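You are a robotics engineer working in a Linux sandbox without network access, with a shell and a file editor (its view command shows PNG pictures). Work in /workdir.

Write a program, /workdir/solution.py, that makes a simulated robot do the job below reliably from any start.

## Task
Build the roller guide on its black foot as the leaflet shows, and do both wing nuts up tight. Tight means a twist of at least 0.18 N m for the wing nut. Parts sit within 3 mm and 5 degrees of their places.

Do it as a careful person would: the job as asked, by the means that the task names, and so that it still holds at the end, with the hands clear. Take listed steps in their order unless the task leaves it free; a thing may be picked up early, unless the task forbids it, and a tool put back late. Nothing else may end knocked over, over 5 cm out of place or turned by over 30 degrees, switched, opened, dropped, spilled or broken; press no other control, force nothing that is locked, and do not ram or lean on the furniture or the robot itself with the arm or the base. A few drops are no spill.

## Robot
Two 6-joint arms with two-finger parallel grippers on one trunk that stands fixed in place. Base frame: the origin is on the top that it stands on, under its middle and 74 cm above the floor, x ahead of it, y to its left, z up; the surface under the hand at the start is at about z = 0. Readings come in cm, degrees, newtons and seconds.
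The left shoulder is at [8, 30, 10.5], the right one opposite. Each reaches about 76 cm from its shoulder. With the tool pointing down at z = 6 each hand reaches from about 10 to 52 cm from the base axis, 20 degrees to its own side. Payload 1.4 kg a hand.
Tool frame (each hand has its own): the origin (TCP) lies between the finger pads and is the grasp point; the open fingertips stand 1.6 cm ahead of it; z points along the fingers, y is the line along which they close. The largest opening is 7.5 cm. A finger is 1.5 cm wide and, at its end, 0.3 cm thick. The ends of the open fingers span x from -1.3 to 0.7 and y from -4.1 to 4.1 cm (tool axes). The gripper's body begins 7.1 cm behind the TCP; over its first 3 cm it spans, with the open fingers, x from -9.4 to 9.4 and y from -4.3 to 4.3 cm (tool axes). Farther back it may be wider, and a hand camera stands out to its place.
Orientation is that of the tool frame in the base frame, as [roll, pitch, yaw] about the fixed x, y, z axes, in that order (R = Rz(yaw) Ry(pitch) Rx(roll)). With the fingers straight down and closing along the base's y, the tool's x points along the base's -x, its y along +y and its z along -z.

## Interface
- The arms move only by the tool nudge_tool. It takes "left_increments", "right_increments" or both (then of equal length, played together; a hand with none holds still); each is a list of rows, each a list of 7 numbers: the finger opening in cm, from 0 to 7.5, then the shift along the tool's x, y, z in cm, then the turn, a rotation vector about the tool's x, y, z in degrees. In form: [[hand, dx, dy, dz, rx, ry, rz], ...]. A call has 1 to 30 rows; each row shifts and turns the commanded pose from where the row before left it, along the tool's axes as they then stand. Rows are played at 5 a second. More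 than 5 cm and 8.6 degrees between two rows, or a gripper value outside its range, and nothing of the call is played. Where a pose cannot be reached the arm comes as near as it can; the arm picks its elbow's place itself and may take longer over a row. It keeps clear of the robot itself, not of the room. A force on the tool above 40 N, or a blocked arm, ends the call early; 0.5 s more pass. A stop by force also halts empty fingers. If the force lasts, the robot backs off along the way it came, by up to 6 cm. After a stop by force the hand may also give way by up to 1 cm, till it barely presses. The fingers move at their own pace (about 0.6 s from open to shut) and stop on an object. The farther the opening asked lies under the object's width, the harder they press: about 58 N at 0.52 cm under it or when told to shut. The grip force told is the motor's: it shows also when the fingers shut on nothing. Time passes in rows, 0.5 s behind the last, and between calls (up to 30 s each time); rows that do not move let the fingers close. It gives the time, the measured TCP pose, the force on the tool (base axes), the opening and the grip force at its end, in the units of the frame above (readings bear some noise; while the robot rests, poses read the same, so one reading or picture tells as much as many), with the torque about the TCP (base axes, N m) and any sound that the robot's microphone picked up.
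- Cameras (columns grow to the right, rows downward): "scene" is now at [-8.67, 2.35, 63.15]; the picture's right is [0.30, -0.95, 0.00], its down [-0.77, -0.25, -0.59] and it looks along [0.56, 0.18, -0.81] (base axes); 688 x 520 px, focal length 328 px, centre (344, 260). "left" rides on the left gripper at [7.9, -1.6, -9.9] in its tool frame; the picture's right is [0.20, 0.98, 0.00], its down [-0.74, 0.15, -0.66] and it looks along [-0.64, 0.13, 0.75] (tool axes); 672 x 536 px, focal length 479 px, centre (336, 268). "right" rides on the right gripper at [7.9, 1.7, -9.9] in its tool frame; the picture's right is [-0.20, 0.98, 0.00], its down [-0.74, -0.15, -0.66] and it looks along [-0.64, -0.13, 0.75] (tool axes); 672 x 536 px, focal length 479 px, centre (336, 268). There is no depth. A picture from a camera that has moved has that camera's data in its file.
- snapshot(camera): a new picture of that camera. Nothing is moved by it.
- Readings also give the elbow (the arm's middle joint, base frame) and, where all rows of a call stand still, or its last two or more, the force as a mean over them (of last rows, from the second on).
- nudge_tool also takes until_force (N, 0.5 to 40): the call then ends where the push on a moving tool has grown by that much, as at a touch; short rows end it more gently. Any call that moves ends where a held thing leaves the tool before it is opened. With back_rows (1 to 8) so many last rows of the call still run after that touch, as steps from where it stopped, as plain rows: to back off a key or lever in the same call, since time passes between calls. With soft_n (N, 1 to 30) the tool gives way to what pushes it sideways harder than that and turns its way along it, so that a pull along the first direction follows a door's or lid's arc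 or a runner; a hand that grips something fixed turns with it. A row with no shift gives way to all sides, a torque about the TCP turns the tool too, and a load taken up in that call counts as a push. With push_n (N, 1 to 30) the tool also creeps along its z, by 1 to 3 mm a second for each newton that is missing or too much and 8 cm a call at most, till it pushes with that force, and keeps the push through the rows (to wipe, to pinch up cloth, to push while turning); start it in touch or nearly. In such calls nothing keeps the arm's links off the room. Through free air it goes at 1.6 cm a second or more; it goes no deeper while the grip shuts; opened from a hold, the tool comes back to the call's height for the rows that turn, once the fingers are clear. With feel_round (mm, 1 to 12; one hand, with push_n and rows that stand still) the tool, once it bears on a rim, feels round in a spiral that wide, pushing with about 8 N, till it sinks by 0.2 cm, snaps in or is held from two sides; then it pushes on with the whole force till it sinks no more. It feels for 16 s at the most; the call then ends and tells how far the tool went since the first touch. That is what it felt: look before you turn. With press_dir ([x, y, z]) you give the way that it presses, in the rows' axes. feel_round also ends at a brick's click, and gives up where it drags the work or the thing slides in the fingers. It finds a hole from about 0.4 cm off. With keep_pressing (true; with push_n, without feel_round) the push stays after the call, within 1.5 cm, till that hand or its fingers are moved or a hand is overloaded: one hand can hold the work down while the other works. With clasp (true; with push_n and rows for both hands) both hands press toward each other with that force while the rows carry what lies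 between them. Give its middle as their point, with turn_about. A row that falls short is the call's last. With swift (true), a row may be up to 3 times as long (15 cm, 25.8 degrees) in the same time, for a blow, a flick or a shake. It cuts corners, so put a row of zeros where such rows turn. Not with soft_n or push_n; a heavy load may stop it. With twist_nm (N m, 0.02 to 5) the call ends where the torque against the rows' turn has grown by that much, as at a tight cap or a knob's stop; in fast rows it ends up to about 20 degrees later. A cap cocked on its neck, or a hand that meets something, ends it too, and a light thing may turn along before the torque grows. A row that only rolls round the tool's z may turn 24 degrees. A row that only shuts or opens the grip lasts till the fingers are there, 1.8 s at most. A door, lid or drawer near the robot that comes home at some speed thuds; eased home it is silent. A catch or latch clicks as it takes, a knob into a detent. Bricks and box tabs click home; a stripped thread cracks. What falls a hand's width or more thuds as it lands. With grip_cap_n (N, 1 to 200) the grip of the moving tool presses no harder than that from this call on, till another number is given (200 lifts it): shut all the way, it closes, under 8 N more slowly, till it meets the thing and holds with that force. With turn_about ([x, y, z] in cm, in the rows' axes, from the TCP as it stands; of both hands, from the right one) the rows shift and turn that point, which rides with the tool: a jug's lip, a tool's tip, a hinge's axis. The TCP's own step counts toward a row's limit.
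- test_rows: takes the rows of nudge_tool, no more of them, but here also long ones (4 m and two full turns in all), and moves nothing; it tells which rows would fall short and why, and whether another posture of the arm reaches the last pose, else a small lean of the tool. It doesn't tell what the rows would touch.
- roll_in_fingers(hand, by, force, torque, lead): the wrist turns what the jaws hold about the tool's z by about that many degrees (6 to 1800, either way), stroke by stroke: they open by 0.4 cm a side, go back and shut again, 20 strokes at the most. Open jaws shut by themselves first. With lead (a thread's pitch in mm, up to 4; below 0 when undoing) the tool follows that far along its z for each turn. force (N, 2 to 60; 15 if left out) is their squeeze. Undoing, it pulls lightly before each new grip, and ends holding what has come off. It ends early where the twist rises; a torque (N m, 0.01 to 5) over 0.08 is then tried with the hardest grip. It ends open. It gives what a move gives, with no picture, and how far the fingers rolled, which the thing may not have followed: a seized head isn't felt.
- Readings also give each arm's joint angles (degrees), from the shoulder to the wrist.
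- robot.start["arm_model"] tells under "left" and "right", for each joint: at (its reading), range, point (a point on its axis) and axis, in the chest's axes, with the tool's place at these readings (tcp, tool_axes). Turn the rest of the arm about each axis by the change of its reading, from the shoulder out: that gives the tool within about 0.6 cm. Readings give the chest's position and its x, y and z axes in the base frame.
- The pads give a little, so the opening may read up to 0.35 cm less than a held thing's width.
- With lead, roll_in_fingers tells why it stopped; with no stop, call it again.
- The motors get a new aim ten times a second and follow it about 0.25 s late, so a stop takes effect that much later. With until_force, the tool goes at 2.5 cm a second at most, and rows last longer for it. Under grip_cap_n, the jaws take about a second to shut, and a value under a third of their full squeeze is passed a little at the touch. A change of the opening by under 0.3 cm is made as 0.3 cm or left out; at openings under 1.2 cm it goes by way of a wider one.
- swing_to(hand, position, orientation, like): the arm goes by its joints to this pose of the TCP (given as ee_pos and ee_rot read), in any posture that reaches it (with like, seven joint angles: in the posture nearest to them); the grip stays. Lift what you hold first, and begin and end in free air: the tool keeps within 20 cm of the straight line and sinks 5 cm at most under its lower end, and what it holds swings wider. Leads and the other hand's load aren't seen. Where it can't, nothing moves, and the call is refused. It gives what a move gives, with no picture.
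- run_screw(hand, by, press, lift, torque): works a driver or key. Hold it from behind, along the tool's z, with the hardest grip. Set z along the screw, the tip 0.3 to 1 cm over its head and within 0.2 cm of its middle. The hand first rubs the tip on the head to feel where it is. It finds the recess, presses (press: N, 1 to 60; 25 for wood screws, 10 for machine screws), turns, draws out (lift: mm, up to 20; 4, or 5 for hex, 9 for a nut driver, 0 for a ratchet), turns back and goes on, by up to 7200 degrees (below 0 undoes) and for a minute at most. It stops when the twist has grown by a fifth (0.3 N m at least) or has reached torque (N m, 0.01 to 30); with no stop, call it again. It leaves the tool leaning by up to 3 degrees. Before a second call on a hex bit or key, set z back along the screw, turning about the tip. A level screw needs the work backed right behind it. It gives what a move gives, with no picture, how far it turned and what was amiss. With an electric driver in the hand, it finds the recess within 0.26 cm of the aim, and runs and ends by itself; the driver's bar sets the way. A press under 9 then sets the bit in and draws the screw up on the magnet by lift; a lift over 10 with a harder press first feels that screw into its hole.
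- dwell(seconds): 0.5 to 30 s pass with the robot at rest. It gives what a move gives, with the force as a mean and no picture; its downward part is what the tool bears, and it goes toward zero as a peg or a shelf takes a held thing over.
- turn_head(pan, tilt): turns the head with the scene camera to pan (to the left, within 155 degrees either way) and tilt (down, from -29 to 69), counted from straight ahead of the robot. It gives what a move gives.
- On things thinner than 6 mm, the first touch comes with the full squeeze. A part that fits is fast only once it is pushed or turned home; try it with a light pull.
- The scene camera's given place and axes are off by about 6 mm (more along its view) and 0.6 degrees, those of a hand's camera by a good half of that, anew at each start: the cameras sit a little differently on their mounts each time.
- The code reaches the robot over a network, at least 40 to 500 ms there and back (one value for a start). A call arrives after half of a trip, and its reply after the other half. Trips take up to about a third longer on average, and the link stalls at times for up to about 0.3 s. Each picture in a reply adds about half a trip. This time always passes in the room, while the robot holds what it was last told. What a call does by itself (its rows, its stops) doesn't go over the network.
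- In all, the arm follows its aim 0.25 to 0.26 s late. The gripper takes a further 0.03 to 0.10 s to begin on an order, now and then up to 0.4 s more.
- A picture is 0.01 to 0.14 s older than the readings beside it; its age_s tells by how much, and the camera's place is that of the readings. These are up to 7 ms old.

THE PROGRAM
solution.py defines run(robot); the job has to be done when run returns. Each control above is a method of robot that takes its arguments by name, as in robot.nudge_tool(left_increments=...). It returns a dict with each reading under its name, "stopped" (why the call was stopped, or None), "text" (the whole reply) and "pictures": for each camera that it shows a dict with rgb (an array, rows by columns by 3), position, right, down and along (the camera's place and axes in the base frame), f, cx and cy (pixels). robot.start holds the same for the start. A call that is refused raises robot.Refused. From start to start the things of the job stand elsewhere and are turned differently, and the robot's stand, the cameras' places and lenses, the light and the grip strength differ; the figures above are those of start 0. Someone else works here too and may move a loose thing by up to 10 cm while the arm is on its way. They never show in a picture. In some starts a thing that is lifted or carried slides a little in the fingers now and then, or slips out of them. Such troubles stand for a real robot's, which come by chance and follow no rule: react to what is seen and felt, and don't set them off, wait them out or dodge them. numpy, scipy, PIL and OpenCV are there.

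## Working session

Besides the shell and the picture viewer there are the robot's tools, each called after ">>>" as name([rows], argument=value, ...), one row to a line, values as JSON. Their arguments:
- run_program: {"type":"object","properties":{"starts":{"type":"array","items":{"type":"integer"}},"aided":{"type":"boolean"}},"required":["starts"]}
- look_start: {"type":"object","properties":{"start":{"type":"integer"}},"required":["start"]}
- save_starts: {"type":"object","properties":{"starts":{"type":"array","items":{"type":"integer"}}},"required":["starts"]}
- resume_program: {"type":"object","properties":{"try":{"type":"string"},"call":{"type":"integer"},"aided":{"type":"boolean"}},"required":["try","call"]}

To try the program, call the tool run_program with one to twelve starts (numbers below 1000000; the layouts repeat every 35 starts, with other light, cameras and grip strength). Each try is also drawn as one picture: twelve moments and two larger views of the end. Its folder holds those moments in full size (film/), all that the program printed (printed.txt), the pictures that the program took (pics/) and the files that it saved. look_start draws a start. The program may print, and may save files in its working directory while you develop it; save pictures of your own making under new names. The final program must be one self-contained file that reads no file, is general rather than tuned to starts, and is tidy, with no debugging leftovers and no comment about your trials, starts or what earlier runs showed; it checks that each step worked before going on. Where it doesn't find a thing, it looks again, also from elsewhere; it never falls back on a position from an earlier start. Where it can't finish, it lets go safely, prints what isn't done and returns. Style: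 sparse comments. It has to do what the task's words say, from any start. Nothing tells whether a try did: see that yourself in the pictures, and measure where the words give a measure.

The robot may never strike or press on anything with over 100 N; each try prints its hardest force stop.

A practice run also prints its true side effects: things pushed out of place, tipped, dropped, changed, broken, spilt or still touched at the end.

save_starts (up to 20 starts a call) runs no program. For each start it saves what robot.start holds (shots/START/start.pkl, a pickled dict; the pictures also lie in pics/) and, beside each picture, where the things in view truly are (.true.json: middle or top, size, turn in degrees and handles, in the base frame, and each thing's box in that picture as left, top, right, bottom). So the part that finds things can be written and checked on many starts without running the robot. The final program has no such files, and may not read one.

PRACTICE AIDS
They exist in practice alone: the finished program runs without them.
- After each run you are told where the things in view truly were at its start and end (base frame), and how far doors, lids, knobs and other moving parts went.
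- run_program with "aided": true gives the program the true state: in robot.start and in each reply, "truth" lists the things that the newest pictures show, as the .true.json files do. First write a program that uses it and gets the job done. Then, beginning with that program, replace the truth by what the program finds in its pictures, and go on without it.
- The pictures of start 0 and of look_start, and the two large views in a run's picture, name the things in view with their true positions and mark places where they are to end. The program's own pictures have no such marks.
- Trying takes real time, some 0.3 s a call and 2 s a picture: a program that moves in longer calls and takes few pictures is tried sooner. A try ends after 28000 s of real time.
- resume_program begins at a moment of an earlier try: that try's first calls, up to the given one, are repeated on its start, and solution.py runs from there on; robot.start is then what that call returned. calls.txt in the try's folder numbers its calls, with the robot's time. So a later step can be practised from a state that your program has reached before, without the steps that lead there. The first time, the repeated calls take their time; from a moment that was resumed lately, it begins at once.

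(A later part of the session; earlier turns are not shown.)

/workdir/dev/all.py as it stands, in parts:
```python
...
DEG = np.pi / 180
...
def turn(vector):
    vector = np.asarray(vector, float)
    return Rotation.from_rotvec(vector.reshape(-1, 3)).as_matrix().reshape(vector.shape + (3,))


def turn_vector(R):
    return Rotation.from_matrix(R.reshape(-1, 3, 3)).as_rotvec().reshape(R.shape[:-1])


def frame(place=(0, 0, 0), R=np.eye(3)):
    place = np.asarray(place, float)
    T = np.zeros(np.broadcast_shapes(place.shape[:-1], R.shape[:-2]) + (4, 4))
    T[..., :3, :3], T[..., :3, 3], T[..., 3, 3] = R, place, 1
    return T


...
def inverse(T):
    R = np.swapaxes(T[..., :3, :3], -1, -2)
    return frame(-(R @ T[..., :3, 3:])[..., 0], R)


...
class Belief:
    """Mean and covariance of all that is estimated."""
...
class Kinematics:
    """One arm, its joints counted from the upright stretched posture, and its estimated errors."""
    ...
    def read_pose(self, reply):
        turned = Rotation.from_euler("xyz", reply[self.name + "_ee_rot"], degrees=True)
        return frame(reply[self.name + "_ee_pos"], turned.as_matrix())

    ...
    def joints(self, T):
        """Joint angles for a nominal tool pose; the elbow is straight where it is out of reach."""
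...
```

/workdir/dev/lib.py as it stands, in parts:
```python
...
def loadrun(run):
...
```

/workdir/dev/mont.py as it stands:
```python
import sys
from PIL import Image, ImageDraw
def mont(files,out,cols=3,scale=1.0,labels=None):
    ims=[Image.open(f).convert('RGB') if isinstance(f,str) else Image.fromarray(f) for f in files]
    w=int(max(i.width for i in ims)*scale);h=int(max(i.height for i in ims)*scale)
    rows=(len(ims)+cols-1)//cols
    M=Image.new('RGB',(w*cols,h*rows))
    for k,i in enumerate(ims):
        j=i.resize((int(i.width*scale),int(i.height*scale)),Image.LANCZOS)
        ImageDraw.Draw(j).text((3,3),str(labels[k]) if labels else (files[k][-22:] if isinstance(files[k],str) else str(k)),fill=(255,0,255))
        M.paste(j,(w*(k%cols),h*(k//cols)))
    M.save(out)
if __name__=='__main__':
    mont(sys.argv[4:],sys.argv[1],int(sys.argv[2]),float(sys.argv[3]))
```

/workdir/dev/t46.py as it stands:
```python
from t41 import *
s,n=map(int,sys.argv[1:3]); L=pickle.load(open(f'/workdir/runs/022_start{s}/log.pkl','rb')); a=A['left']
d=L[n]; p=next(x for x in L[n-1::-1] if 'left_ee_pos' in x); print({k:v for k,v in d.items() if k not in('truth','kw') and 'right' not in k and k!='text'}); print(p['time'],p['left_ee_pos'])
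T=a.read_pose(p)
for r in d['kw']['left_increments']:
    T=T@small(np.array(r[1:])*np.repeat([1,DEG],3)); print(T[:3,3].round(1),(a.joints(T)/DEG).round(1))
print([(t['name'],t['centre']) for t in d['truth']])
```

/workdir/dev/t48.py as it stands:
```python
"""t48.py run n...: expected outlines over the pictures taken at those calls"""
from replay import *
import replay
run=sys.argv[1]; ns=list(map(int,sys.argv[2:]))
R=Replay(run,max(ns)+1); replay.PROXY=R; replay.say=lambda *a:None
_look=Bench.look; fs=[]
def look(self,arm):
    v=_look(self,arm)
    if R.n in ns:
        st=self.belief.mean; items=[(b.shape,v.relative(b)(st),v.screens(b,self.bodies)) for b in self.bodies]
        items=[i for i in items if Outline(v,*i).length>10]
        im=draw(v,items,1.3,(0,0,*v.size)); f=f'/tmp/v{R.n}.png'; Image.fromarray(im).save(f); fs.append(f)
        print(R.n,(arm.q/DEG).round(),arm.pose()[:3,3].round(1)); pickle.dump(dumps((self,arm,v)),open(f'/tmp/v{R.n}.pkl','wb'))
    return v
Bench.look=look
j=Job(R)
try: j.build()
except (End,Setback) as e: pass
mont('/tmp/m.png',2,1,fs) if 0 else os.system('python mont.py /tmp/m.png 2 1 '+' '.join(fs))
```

View /tmp/m.png

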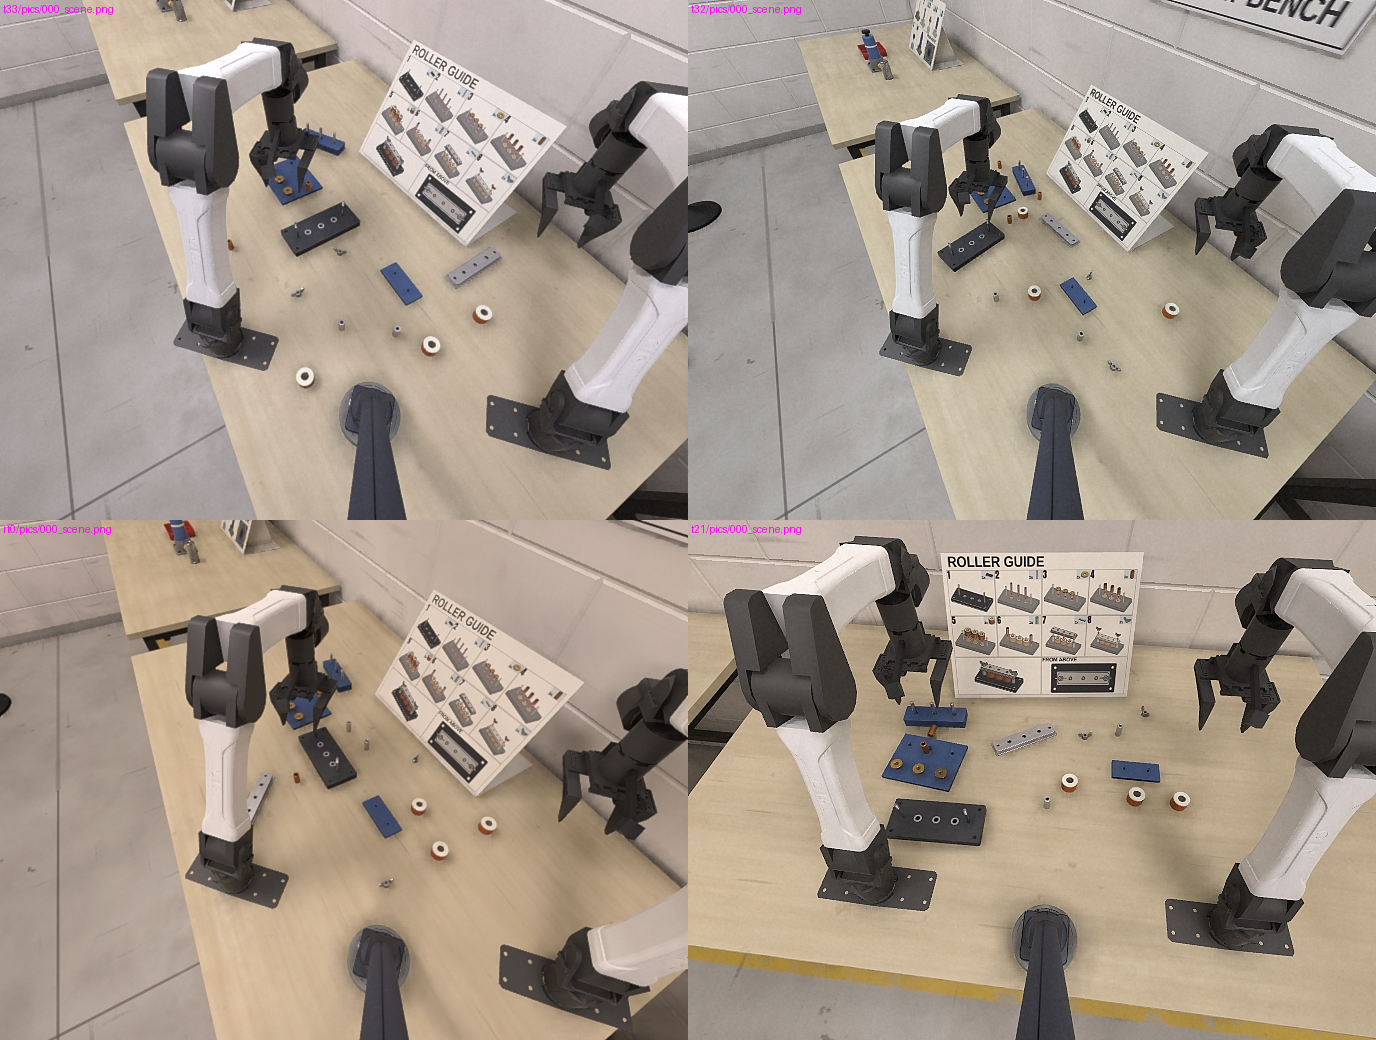

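```bash
cd /workdir/dev; sed -i 's/^_look=Bench.look; fs=\[\]/import lib; lib.Outline=Outline\n_look=Bench.look; fs=[]/' t48.py; export OMP_NUM_THREADS=1; SRC=/workdir/dev/src_v3 python t48.py /workdir/runs/022_start32 26 44 57 82
```

```text
26 [-7. 42. 43. 48.  7.  7.] [63.9 21.5 10.9]
44 [-6. 50. 30. 53. -3. -5.] [65.9 24.1 10. ]
57 [ -1. -31. 122.  37.  -7.  -9.] [34.1 30.6 12.2]
82 [ -8.  53.  25.  52. -14. -17.] [67.1 23.4 11.1]
```

View /tmp/m.png

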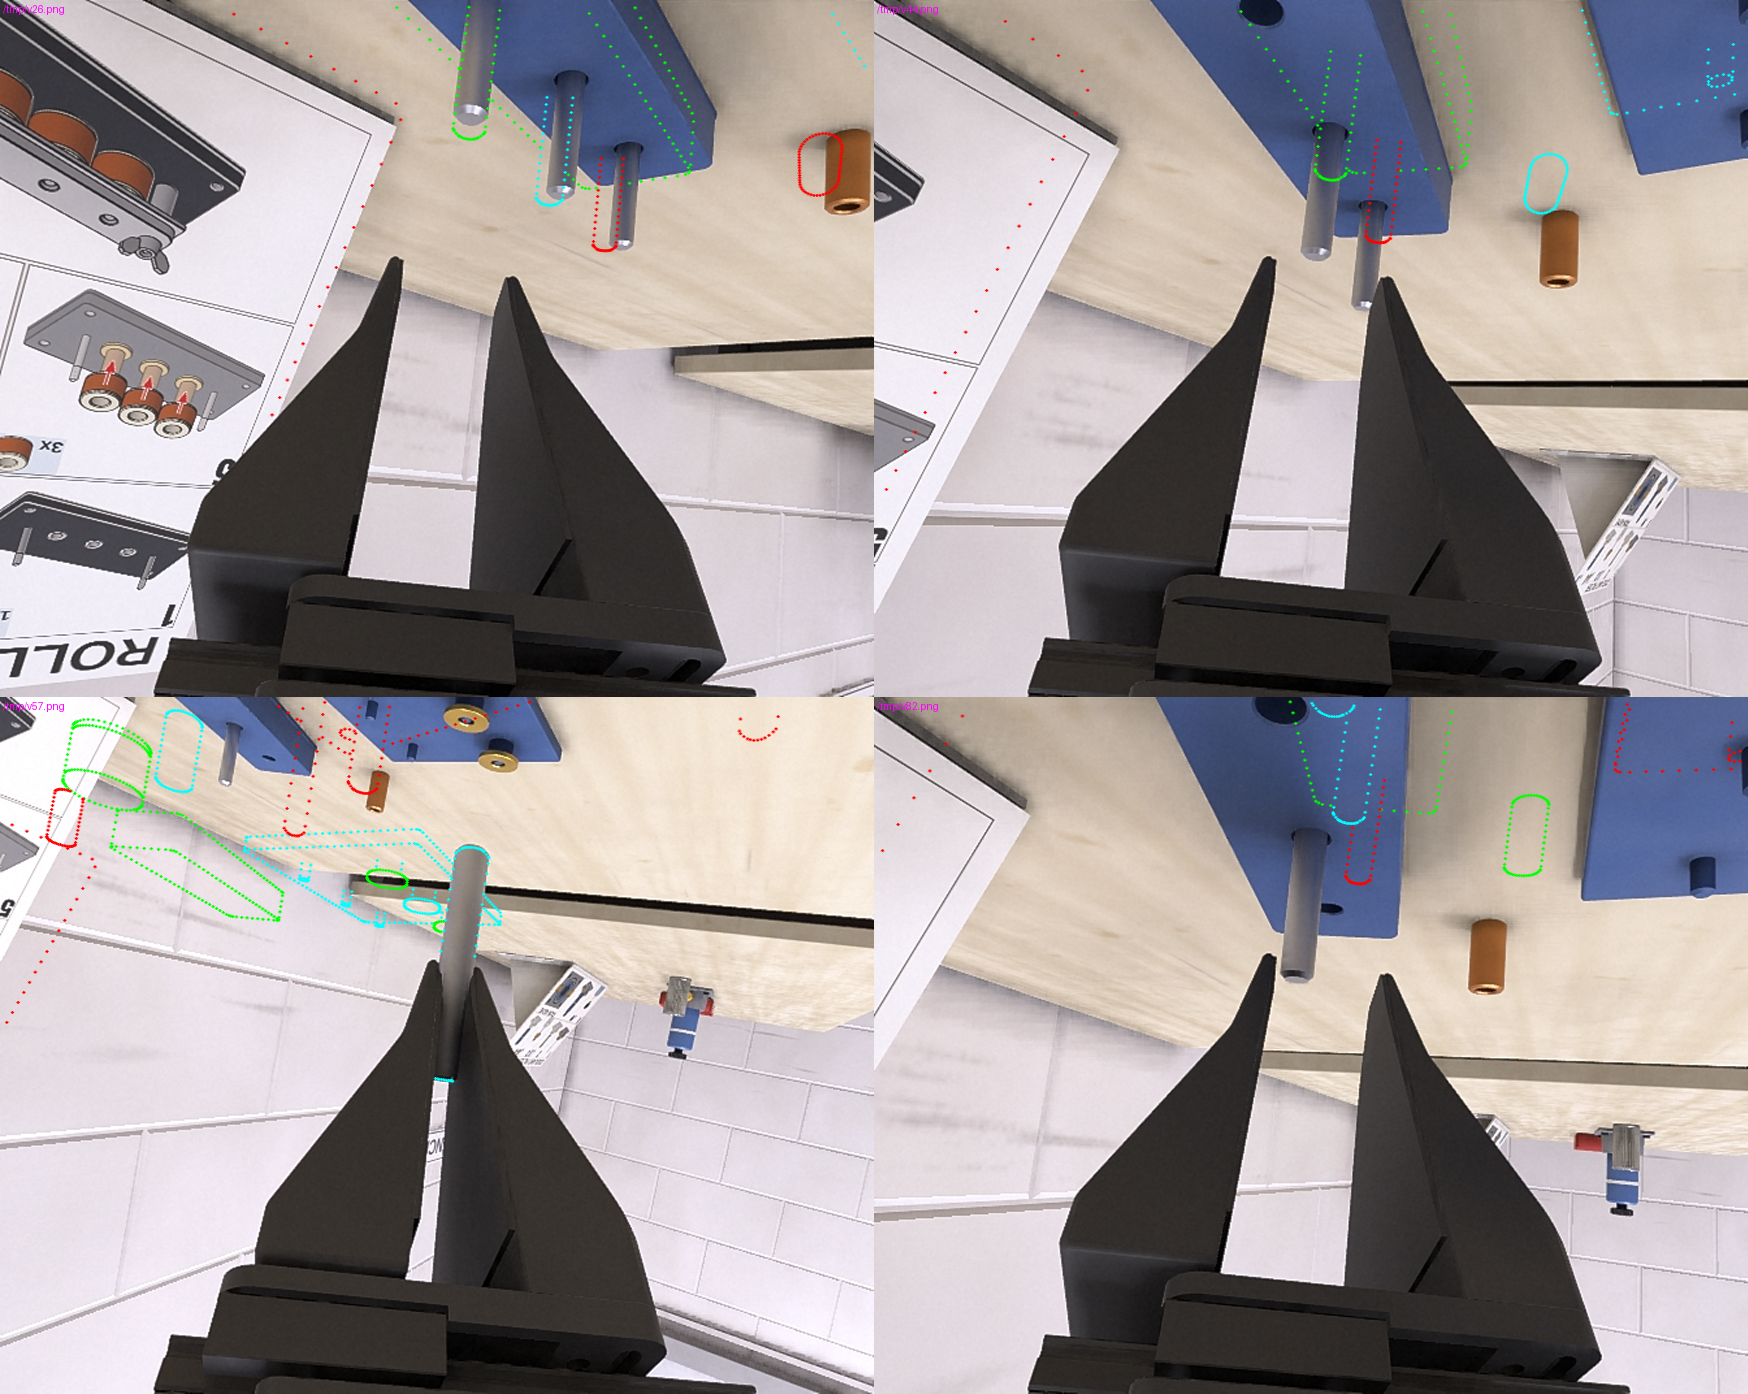

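```bash
cd /workdir/dev; cat > t49.py <<'E'
from lib import *
rows=[]
for s in map(int,sys.argv[2:]):
    run=f'/workdir/runs/{sys.argv[1]}_start{s}'; L,P=loadrun(run); A={h:Kinematics(L[0],h,Belief()) for h in('left','right')}
    for p in P:
        h=p['hand']
        if h=='scene' or not p['rd'] or h+'_ee_pos' not in p['rd']: continue
        a=A[h]; axes=np.array([p['right'],p['down'],p['along']]).T; q=a.joints(frame(p['position'],turn(turn_vector(axes)))@inverse(a.nominal_mount)); q0=a.joints(a.read_pose(p['rd']))
        d=(q-q0)/DEG; rows.append(abs(d).max())
        if abs(d).max()>.25: print(s,p['n'],p['rd']['call'],(q/DEG).round(),d.round(1),p.get('age_s'),len(p['rd']['kw'].get(h+'_increments',[])))
print(np.percentile(rows,[50,75,90,95,99]),len(rows))
E
python t49.py 022 32 0 33 9 | head -70; python t46.py 32 43 | head -24 | cut -c1-400
```

```text
32 24 nudge_tool [ 20.   8.  87.  91.  25. 101.] [-0.1 -0.   0.  -0.3 -0.1 -0.1] 0.099 6
32 26 nudge_tool [-7. 42. 43. 48.  7.  7.] [-0.   0.4 -0.7  0.4 -0.2  0.1] 0.12 14
32 28 nudge_tool [-7. 41. 57. 35.  7.  6.] [-0.   0.3 -0.7  0.4 -0.1  0.1] 0.109 7
32 31 nudge_tool [-7. 40. 50. 43.  7.  6.] [-0.1  0.4 -0.7  0.3 -0.1  0.1] 0.128 5
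32 33 nudge_tool [ -0. -20. 112.  40.   3.   2.] [-0.1  0.4 -0.3  0.  -0.2  0. ] 0.115 12
32 35 nudge_tool [ -1. -17. 123.  27.   3.   2.] [-0.1  0.3 -0.2 -0.1 -0.2  0.1] 0.122 9
32 39 nudge_tool [ -0. -15. 125.  23.   3.   2.] [-0.   0.3 -0.2 -0.  -0.1  0.1] 0.113 5
32 42 nudge_tool [ -1. -18. 118.  33.   3.   2.] [-0.1  0.3 -0.2 -0.  -0.1  0.1] 0.105 5
32 44 nudge_tool [-6. 50. 30. 53. -3. -5.] [-0.   0.7 -1.   1.3 -0.2  0.2] 0.1 11
32 46 nudge_tool [-3. 54. 24. 47. -1. -3.] [ 0.   0.7 -1.4  0.8 -0.1  0.1] 0.114 4
32 48 nudge_tool [-3. 57. 29. 39. -1. -3.] [-0.   0.6 -1.2  0.6 -0.1  0.1] 0.118 7
32 50 nudge_tool [-3. 58. 30. 39. -1. -3.] [-0.   0.6 -1.2  0.7 -0.   0.1] 0.123 6
32 52 nudge_tool [-3. 57. 31. 38. -1. -3.] [-0.1  0.6 -1.4  0.7 -0.2  0.1] 0.1 8
32 55 nudge_tool [-3. 59. 20. 48. -1. -3.] [-0.   0.9 -0.8  1.  -0.1  0.1] 0.105 5
32 57 nudge_tool [ -1. -31. 122.  37.  -7.  -9.] [ 0.   0.3 -0.6 -0.7 -0.   0.1] 0.101 14
32 68 nudge_tool [ -2. -30. 123.  36.  -8. -10.] [ 0.   0.3 -0.2 -0.1  0.   0.2] 0.106 21
32 70 nudge_tool [ -1. -25. 131.  25.  -6.  -9.] [-0.   0.4 -0.2 -0.  -0.1  0.1] 0.122 8
32 77 nudge_tool [ -1. -24. 135.  19.  -7.  -9.] [ 0.   0.3 -0.2 -0.1 -0.   0.1] 0.103 4
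32 80 nudge_tool [ -1. -27. 127.  30.  -7.  -9.] [-0.1  0.4 -0.4  0.1 -0.2  0. ] 0.124 5
32 82 nudge_tool [ -8.  53.  25.  52. -14. -17.] [-0.   0.6 -0.9  1.  -0.1  0.1] 0.111 13
32 93 nudge_tool [-6. 49. 33. 46. -3. -5.] [-0.   0.5 -0.9  0.5 -0.1  0.1] 0.1 17
32 95 nudge_tool [-6. 50. 40. 42. -2. -5.] [ 0.   0.4 -0.7  0.4 -0.1  0.1] 0.102 8
32 97 nudge_tool [-6. 51. 37. 45. -2. -4.] [-0.   0.4 -0.8  0.4 -0.1  0.1] 0.12 6
32 99 nudge_tool [-6. 51. 40. 43. -2. -4.] [-0.   0.3 -0.7  0.3 -0.1  0.1] 0.099 6
32 102 nudge_tool [-6. 52. 30. 52. -2. -4.] [-0.   0.6 -1.2  0.7 -0.1  0.1] 0.121 5
32 104 nudge_tool [-10. -19. 110.  64. -34. -60.] [ 0.2  0.3 -0.1 -0.1  0.2  0.2] 0.113 15
32 116 nudge_tool [  4.  52.  23.  87.  -1. -23.] [-0.   1.2 -0.7 -0.2 -0.   0. ] 0.111 10
32 129 nudge_tool [  4.  53.  24.  87.  -1. -23.] [-0.   0.3 -0.4  0.3  0.  -0. ] 0.129 28
32 131 nudge_tool [  4.  48.  42.  73.  -2. -24.] [-0.1  0.4 -0.6  0.4 -0.   0. ] 0.118 6
32 133 nudge_tool [  4.  47.  46.  73.  -2. -24.] [ 0.   0.2 -0.3  0.2  0.1  0.1] 0.106 7
32 138 nudge_tool [  4.  47.  34.  83.  -2. -24.] [-0.   0.1 -0.3  0.2 -0.   0. ] 0.126 5
32 152 nudge_tool [ 8. 46. 34. 72.  5.  9.] [-0.1  0.3 -0.7  0.3 -0.2  0. ] 0.109 10
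32 154 nudge_tool [ 8. 45. 49. 60.  5.  8.] [-0.1  0.2 -0.4  0.2 -0.1  0. ] 0.115 7
32 156 nudge_tool [ 7. 44. 50. 59.  5.  8.] [ 0.   0.2 -0.4  0.2 -0.1  0.1] 0.125 7
32 158 nudge_tool [ 7. 44. 51. 59.  5.  8.] [-0.   0.3 -0.4  0.1 -0.1  0.1] 0.124 7
32 161 nudge_tool [ 7. 43. 42. 67.  5.  8.] [-0.   0.3 -0.6  0.3 -0.1  0. ] 0.109 5
32 175 nudge_tool [12. 50. 29. 69.  7. 11.] [-0.   0.5 -0.7  0.5 -0.   0.1] 0.119 12
32 177 nudge_tool [  7.  52.  25.  69. -16. -33.] [-0.   0.4 -0.9  0.4  0.1  0. ] 0.11 9
32 179 nudge_tool [11. 52. 27. 70.  7. 12.] [-0.1  0.5 -0.8  0.4 -0.2  0. ] 0.104 9
32 181 nudge_tool [11. 51. 39. 59.  7. 12.] [ 0.1  0.2 -0.4  0.1 -0.1  0.1] 0.12 6
32 183 nudge_tool [11. 50. 40. 58.  7. 12.] [-0.1  0.2 -0.4  0.1 -0.1  0. ] 0.121 7
32 185 nudge_tool [11. 50. 41. 57.  7. 11.] [-0.1  0.2 -0.4  0.2 -0.1  0. ] 0.123 6
32 188 nudge_tool [11. 51. 30. 67.  7. 11.] [ 0.   0.3 -0.5  0.2 -0.1  0.1] 0.115 5
32 190 nudge_tool [ 14. -13. 110.  59.  21.  44.] [-0.2  0.2  0.1 -0.3 -0.2 -0. ] 0.109 13
32 200 nudge_tool [ -5.  44.  38.  90.   2. -35.] [-0.   0.1 -0.3  0.1 -0.   0. ] 0.114 14
32 206 nudge_tool [ -5.  41.  57.  76.   3. -35.] [-0.1  0.2 -0.3  0.1 -0.1 -0. ] 0.107 6
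32 209 nudge_tool [ -5.  40.  49.  84.   3. -35.] [-0.   0.2 -0.5  0.2  0.1  0.1] 0.125 5
32 225 nudge_tool [-19.  50.  31.  66. -24. -43.] [ 0.   0.3 -0.6  0.3 -0.   0.1] 0.122 14
32 227 nudge_tool [-17.  55.  33.  64. -19. -43.] [ 0.   0.4 -0.7  0.3 -0.   0.1] 0.122 7
32 229 nudge_tool [-17.  56.  31.  65. -19. -43.] [-0.   0.4 -0.8  0.4 -0.1  0. ] 0.099 8
32 231 nudge_tool [-17.  56.  32.  64. -19. -42.] [ 0.   0.5 -0.9  0.5  0.   0.1] 0.107 7
32 234 nudge_tool [-17.  59.  18.  76. -19. -42.] [ 0.   1.  -0.4  0.9 -0.   0.1] 0.129 5
32 241 nudge_tool [  6. -14. 114.  46.  13.  22.] [-0.1  0.3 -0.2 -0.1 -0.2  0.1] 0.108 4
32 249 nudge_tool [  6. -14. 113.  47.  13.  21.] [-0.2  0.3 -0.2 -0.  -0.2 -0. ] 0.11 4
32 270 nudge_tool [  6. -13. 109.  51.  13.  22.] [ 0.1  0.2 -0.4  0.1 -0.1  0.2] 0.121 5
0 26 nudge_tool [ 0. 55. 24. 45. -5. -5.] [ 0.   0.5 -0.9  0.4  0.1 -0. ] 0.043 15
0 28 nudge_tool [-0. 58. 30. 40. -7. -8.] [ 0.1  0.3 -0.6  0.3  0.1 -0. ] 0.035 7
0 31 nudge_tool [-0. 60. 17. 52. -7. -8.] [ 0.   0.7 -0.   0.8 -0.  -0. ] 0.036 5
0 33 nudge_tool [-15. -14. 110.  33. -23. -22.] [ 0.1  0.1 -0.5  0.   0.1  0. ] 0.046 14
0 55 nudge_tool [-1. 46. 38. 45.  1. -0.] [ 0.   0.1 -0.4  0.1 -0.  -0.1] 0.033 10
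0 57 nudge_tool [-1. 51. 39. 45.  3.  2.] [-0.   0.3 -0.6  0.3 -0.  -0. ] 0.015 7
0 59 nudge_tool [-1. 51. 39. 44.  3.  2.] [-0.1  0.3 -0.5  0.2 -0.1 -0.1] 0.034 5
0 62 nudge_tool [-1. 52. 29. 53.  3.  2.] [ 0.   0.2 -0.5  0.2  0.  -0.1] 0.025 5
0 78 nudge_tool [ 2. 56. 25. 39. -6. -5.] [ 0.   0.3 -0.2  0.6 -0.1 -0.1] 0.046 13
0 80 nudge_tool [ 3. 60. 28. 32. -6. -5.] [-0.   0.4 -0.7  0.3 -0.1 -0.1] 0.017 6
0 82 nudge_tool [ 3. 61. 29. 32. -6. -5.] [ 0.   0.3 -0.6  0.3 -0.  -0.1] 0.037 6
0 84 nudge_tool [ 3. 61. 29. 31. -6. -5.] [-0.1  0.1 -0.3  0.1 -0.  -0.1] 0.025 10
0 87 nudge_tool [ 2. 62. 19. 41. -6. -5.] [ 0.   0.4 -1.1  0.3  0.  -0.1] 0.022 5
0 89 nudge_tool [-11. -30. 125.  26.  16.  11.] [ 0.   0.2  0.3 -0.1  0.1 -0. ] 0.024 17
0 91 nudge_tool [-10. -24. 137.  12.  15.  11.] [-0.   0.3 -0.3  0.  -0.1 -0.1] 0.042 9
{'stopped': None, 'time': 97.4, 'left_ee_pos': [67.39, 23.74, 12.69], 'left_ee_rot': [-176.6, 47.8, -178.2], 'left_contact_force': [-4.8, 1.2, -2.7], 'left_wrist_torque': [0.04, -0.05, -0.05], 'left_width': 2.45, 'left_grasp_force': 0.0, 'left_joint angles': [6.1, 49.3, 0.0, 44.5, 38.4, 92.5, 5.3], 'left_elbow': [27.9, 27.7, 27.69], "left joints allow a turn about the tool's z of": [120.0, -110.0]
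93.2 [39.14, 28.93, 11.36]
[40.7 28.8 11.3] [ -1.2 -13.3 114.3  33.6   2.2   1.3]
[43.6 28.5 12.7] [ -1.7  -7.1 106.2  35.5   1.6   0.6]
[46.6 28.1 13.8] [-2.2 -0.8 97.9 37.5  1.1 -0.1]
[49.7 27.7 14.5] [-2.8  5.8 89.3 39.5  0.5 -0.8]
[52.9 27.2 15. ] [-3.3 12.6 80.2 41.7 -0.  -1.6]
[56.1 26.6 15.1] [-3.9 19.8 70.8 43.9 -0.6 -2.4]
[59.2 25.9 14.8] [-4.5 27.3 60.9 46.3 -1.3 -3.2]
[62.3 25.2 13.9] [-5.2 35.2 50.5 48.7 -1.9 -4.1]
[65.1 24.3 12.6] [-5.9 43.6 39.5 51.2 -2.6 -5.1]
[66.6 23.8 11.6] [-6.3 48.9 32.7 52.8 -3.1 -5.6]
[67.2 23.5 11.1] [-6.5 51.1 29.9 53.4 -3.3 -5.9]
[('guide foot', [36.9, 30.7, 3.4]), ('steel axle', [72.1, 26.2, 3.1]), ('thrust washer', [61.4, 38.9, 1.9]), ('bronze bush', [61.3, 16.5, 1.4]), ('guide roller', [52.3, 19.8, 1.3]), ('steel axle', [68.2, 23.9, 3.1]), ('thrust washer', [57.8, 35.4, 1.9]), ('bronze bush', [74.4, 34.4, 1.4]), ('guide roller', [28.5, -23.2, 1.3]), ('steel axle', [39.9, 28.8, 3.1]), ('thrust washer', [54.3, 31.9, 1.9])
```

```bash
cd /workdir; ls dev dev/src; wc -l dev/src/*.py
```

```text
dev:
all.py
b29.pkl
b9.pkl
build.sh
cal1.pkl
cal1.py
cal2.pkl
cal2.py
cal3.py
cal4.py
cal5.py
col.py
debug.py
dry.py
ed.py
exp2.py
exp3.py
exp4.py
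explib.py
harness.py
kin.py
lab.py
lib.py
lst.py
mont.py
replay.py
res.py
res.sh
src
src_v1
src_v2
src_v3
src_v4
t1.py
t10.py
t11.py
t12.py
t13.py
t14.py
t15.py
t16.py
t17.py
t18.py
t19.py
t2.py
t20.py
t21.py
t22.py
t23.py
t24.py
t25.py
t26.py
t27.py
t28.py
t29.py
t3.py
t30.py
t31.py
t32.py
t33.py
t34.py
t35.py
t36.py
t37.py
t38.py
t39.py
t4.py
t40.py
t41.py
t42.py
t43.py
t44.py
t45.py
t46.py
t47.py
t48.py
t49.py
t5.py
t6.py
t7.py
t8.py
t9.py
vis0.py
x1.py
x2.py
x3.py
x4.py
x5.py
x5b.py
x5c.py
x6.py
x7.py
x8.py

dev/src:
a_base.py
b_shapes.py
c_belief.py
d_arm.py
e_motion.py
f_view.py
g_space.py
h_spot.py
i_plan.py
j_bench.py
k_job.py
   121 dev/src/a_base.py
   156 dev/src/b_shapes.py
   323 dev/src/c_belief.py
   116 dev/src/d_arm.py
   115 dev/src/e_motion.py
    77 dev/src/f_view.py
   123 dev/src/g_space.py
   206 dev/src/h_spot.py
   142 dev/src/i_plan.py
   276 dev/src/j_bench.py
   531 dev/src/k_job.py
  2186 total
```

```bash
cd /workdir/dev/src; cat a_base.py b_shapes.py
```

```text
"""Builds the roller guide on its foot and tightens both wing nuts.

Lengths are in cm and angles in radians. Poses are 4 x 4 matrices in the base frame. One Kalman
filter holds the arms' kinematic errors, the hand cameras' mounts and the pose of every thing; it
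is fed by fitting the things' outlines to the hand cameras' pictures.
"""
import itertools
from collections import namedtuple

import cv2
import numpy as np
from scipy.spatial import ConvexHull, KDTree
from scipy.spatial.transform import Rotation

DEG = np.pi / 180
X, Y, Z = np.eye(3)


class Setback(Exception):
    """A step did not work and may be tried again."""


class Lost(Setback):
    """A thing is not where it was thought to be."""


# ---------------------------------------------------------------- poses

def turn(vector):
    vector = np.asarray(vector, float)
    return Rotation.from_rotvec(vector.reshape(-1, 3)).as_matrix().reshape(vector.shape + (3,))


def turn_vector(R):
    return Rotation.from_matrix(R.reshape(-1, 3, 3)).as_rotvec().reshape(R.shape[:-1])


def frame(place=(0, 0, 0), R=np.eye(3)):
    place = np.asarray(place, float)
    T = np.zeros(np.broadcast_shapes(place.shape[:-1], R.shape[:-2]) + (4, 4))
    T[..., :3, :3], T[..., :3, 3], T[..., 3, 3] = R, place, 1
    return T


def hinge(axis, angle):
    """Pose that turns about coordinate axis 0, 1 or 2."""
    i, j = (axis + 1) % 3, (axis + 2) % 3
    T = np.zeros(np.shape(angle) + (4, 4)) + np.eye(4)
    T[..., i, i] = T[..., j, j] = np.cos(angle)
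    T[..., j, i], T[..., i, j] = np.sin(angle), -np.sin(angle)
    return T


def inverse(T):
    R = np.swapaxes(T[..., :3, :3], -1, -2)
    return frame(-(R @ T[..., :3, 3:])[..., 0], R)


def small(d):
    """Pose of a six-vector: shift, then rotation vector."""
    return frame(d[..., :3], turn(d[..., 3:]))


def gap(A, B):
    """The six-vector d with A = B @ small(d)."""
    D = inverse(B) @ A
    return np.concatenate([D[..., :3, 3], turn_vector(D[..., :3, :3])], -1)


def apply(T, points):
    return points @ np.swapaxes(T[..., :3, :3], -1, -2) + T[..., None, :3, 3]


def standing(x, y, z=0.0, yaw=0.0):
    return frame((x, y, z)) @ hinge(2, yaw)


def raised(T, height):
    return frame(np.multiply.outer(height, Z)) @ T


def heading(T):
    return np.arctan2(T[..., 1, 0], T[..., 0, 0])


def tool_yaw(T):
    """The yaw of a tool with level jaws, as pointing takes it."""
    return np.arctan2(-T[..., 0, 1], T[..., 1, 1])


def tool_pitch(T):
    """How far the fingers of a tool with level jaws are swung from straight down."""
    return np.arctan2(-T[..., 2, 0], -T[..., 2, 2])


def nearest_twin(T, like):
    """Of a pose and the one turned by half a turn, the one more like another."""
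    return T if T[:3, 0] @ like[:3, 0] > 0 else T @ hinge(2, np.pi)


def lean(T):
    return np.arccos(np.clip(T[..., 2, 2], -1, 1))


def pointing(yaw, pitch):
    """Tool orientation with level jaws, the fingers swung from straight down toward yaw."""
    return hinge(2, yaw) @ hinge(1, np.pi - np.asarray(pitch))


def wrap(angle, period=2 * np.pi):
    return (angle + period / 2) % period - period / 2


def norm(v):
    return np.linalg.norm(v, axis=-1)


def unit(v):
    return v / np.maximum(norm(v), 1e-9)[..., None]


# ---------------------------------------------------------------- shapes

class Solid:
    """A convex solid."""

    def __init__(self, *corners):
        self.corners = np.vstack(corners).astype(float)
        self.hull = ConvexHull(self.corners)
        self.planes = np.unique(self.hull.equations.round(5), axis=0)

    def distance(self, points):
        return (points @ self.planes[:, :3].T + self.planes[:, 3]).max(-1)

    def hides(self, points, eye, grow=-0.04):
        """Whether the solid lies between the eye and each point."""
        at_eye = self.planes[:, :3] @ eye + self.planes[:, 3] - grow
        rate = (points - eye) @ self.planes[:, :3].T
        crossing = -at_eye / np.where(np.abs(rate) < 1e-9, 1e-9, rate)
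        enter = np.where(rate < 0, crossing, 0).max(1)
        return enter < np.where(rate >= 0, crossing, 1).min(1).clip(max=1)

    def edges(self):
        """Each edge as its two ends and the normals of its two faces."""
        hull = self.hull
        for face, others in enumerate(hull.neighbors):
            for k, other in enumerate(others):
                normals = hull.equations[[face, other], :3]
                if other > face and normals[0] @ normals[1] < 0.9999:
                    yield (*self.corners[np.delete(hull.simplices[face], k)], *normals)

    def skin(self, spacing):
        """Points spread over the surface."""
        points = []
        for a, b, c in self.corners[self.hull.simplices]:
            n = int(max(norm(b - a), norm(c - a), norm(c - b)) / spacing * 1.5) + 1
            u, v = np.array([(i, j) for i in range(n + 1) for j in range(n + 1 - i)]).T / n
            points.append(a + np.outer(u, b - a) + np.outer(v, c - a))
        points = np.vstack(points)
        return points[np.unique((points / spacing).round(), axis=0, return_index=True)[1]]


def circle(radius, z, x=0.0, y=0.0, sides=32):
    a = np.arange(sides) * 2 * np.pi / sides
    return np.c_[x + radius * np.cos(a), y + radius * np.sin(a), np.full(sides, z)]


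def rod(radius, low, high, x=0.0, y=0.0, chamfer=0.0, sides=32):
    rings = [(radius, low + chamfer), (radius, high - chamfer)]
    if chamfer:
        rings += [(radius - chamfer, low), (radius - chamfer, high)]
    return Solid(*(circle(r, z, x, y, sides) for r, z in rings))


def slab(length, width, low, high, corner=0.3):
    ring = circle(corner, 0, sides=16) @ turn(np.pi / 16 * Z) / np.cos(np.pi / 16)
    ring += np.sign(ring) * (length / 2 - corner, width / 2 - corner, 0)
    return Solid(ring + low * Z, ring + high * Z)


def box(xs, ys, zs):
    return Solid(list(itertools.product(xs, ys, zs)))


class Shape:
    """Convex solids plus rims, each as (circle, 1, -1 or 0 as it faces up, down or outward)."""

    def __init__(self, solids, rims=(), step=0.25, spacing=0.4):
        self.solids = solids
        self.corners = np.vstack([s.corners for s in solids])
        self.middle = (self.corners.min(0) + self.corners.max(0)) / 2
        self.radius = norm(self.corners - self.middle).max()
        self.skin = np.vstack([s.skin(spacing) for s in solids])
        pieces = [(*edge, 0) for s in solids for edge in s.edges()]
        for ring, side in rims:
            for a, b in zip(ring, np.roll(ring, -1, 0)):
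                out = unit(np.cross(b - a, Z))
                pieces.append((a, b, side * Z, out, 1) if side else (a, b, out, np.sign(a[2] - self.middle[2]) * Z, 1))
        rows = []
        for a, b, n, m, rim in pieces:
            count = int(norm(b - a) / step) + 1
            rows += [np.r_[a + (b - a) * (i + 0.5) / count, (b - a) / count, n, m, rim]
                     for i in range(count)]
        rows = np.array(rows)
        self.points, self.spans, self.left, self.right = np.split(rows[:, :12], 4, 1)
        self.rim = rows[:, 12] > 0
        self.sharp = ((self.left * self.right).sum(1) < 0.5) & ~self.rim

    def outline(self, eye):
        """The edges seen from an eye: points, spans, outward directions, how plain, and which are borders."""
        sight = unit(eye - self.points)
        left, right = (sight * self.left).sum(1), (sight * self.right).sum(1)
        border = (left * right < 0) & ~self.rim
        shown = border | (self.sharp & (left > 0) & (right > 0)) | (self.rim & (left > 0.2))
        for solid in self.solids:
            shown[shown] = ~solid.hides(self.points[shown], eye)
        outward = np.where(self.rim[:, None], -self.right, self.left + self.right)
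        plain = np.where(border | self.rim, 1.0, 0.4)
        return self.points[shown], self.spans[shown], outward[shown], plain[shown], border[shown]


def tube(radius, height, chamfer, bands=()):
    return Shape([rod(radius, 0, height, chamfer=chamfer, sides=40)], [(circle(radius, z), 0) for z in bands])


def wing(side):
    profile = [(0.45, 0.1), (0.45, 0.85), (1.2, 1.65), (1.45, 1.7), (1.6, 1.45), (1.25, 0.65)]
    return Solid([(side * x, y, z) for x, z in profile for y in (-0.14, 0.14)])


def leaflet(depth):
    """The leaflet's corners, from the middle of its lower edge, and their copies that far behind."""
    return [(x + back, y, z) for x, z in ((0, 0), (15.3, 26.4)) for y in (-21.4, 21.4) for back in (0, depth)]


def finger(side, opening):
    """A finger's solids, from sections: z, the back and front x, the inner y and the outer ones."""
    sections = [(1.45, -0.48, 0.57, 0.01, 0.25, 0.28), (0.55, -1.38, 0.57, 0.01, 0.05, 0.45),
                (-1.25, -2.95, 0.58, 0.09, 0.1, 0.76), (-4.68, -5.83, 0.59, 0.3, 1.2, 2.19),
                (-5.6, -8.8, 0.6, 0.3, 2.7, 2.6), (-7.1, -8.8, 0.6, 0.3, 2.7, 2.6)]
    rings = [[(x, side * (opening / 2 + y), z) for x, y in
              ((back, inner), (front, inner), (back, outer_back), (front, outer_front))]
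             for z, back, front, inner, outer_back, outer_front in sections]
    return [Solid(a, b) for a, b in zip(rings, rings[1:])]


OPEN = 7.5
FOOT_TOP, STUD_TOP = 1.6, 6.7
SOCKETS, STUDS = (-3.6, 0.0, 3.6), (-6.3, 6.3)
STAND_HOLES, BOARD_PEGS, TRAY_PEGS = (-4.5, 0.0, 4.5), (-5.0, 0.0, 5.0), (-2.5, 2.5)

SHAPES = {
    "foot": Shape(
        [slab(18, 8, 0, FOOT_TOP, 0.5)]
        + [rod(0.3, FOOT_TOP - 0.2, STUD_TOP, x, chamfer=0.1, sides=20) for x in STUDS],
        [(circle(r, FOOT_TOP, x, sides=24), 1) for x in SOCKETS for r in (0.44, 0.75)]
        + [(circle(0.35, FOOT_TOP, x, y, 12), 1) for x in (-7.9, 7.9) for y in (-2.9, 2.9)], 0.4),
    "axle": tube(0.4, 5.4, 0.1),
    "washer": tube(1.192, 0.3, 0.05),
    "bush": tube(0.7, 2.8, 0.08),
    "roller": tube(1.6, 2.6, 0.075, (0.3, 2.3)),
    "spacer": tube(0.65, 3.2, 0.04),
    "rail": Shape(
        [slab(14.8, 3.8, 0, 0.3), slab(14.4, 3.0, 0.1, 1.2, 0.6)],
        [(circle(0.45, 1.2, x, sides=20), 1) for x in SOCKETS]
        + [(circle(0.35, 1.2, x, sides=20), 1) for x in STUDS], 0.4),
    "nut": Shape([Solid(circle(0.7, 0), circle(0.55, 0.9)), wing(1), wing(-1)],
                 [(circle(0.3, 0.9, sides=20), 1)], 0.15, 0.3),
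    "stand": Shape([slab(14, 4.4, 0, 2.2, 0.4)], step=0.5, spacing=0.7),
    "board": Shape([slab(15, 12, 0, 0.8)] + [rod(0.75, 0.6, 1.7, x, -3, sides=16) for x in BOARD_PEGS]
                   + [rod(0.28, 0.6, 1.8, x, 3, sides=12) for x in BOARD_PEGS], step=0.5, spacing=0.7),
    "tray": Shape([slab(10, 4.4, 0, 0.8)] + [rod(0.22, 0.6, 1.8, x, sides=12) for x in TRAY_PEGS],
                  step=0.5, spacing=0.7),
    "leaflet": Shape([Solid(leaflet(0.2))], step=1.0, spacing=1.2),
    "jaws": Shape(finger(-1, OPEN)[:3] + finger(1, OPEN)[:3], step=0.1),
}
FINGERS = {side: finger(side, 0) for side in (-1, 1)}
```

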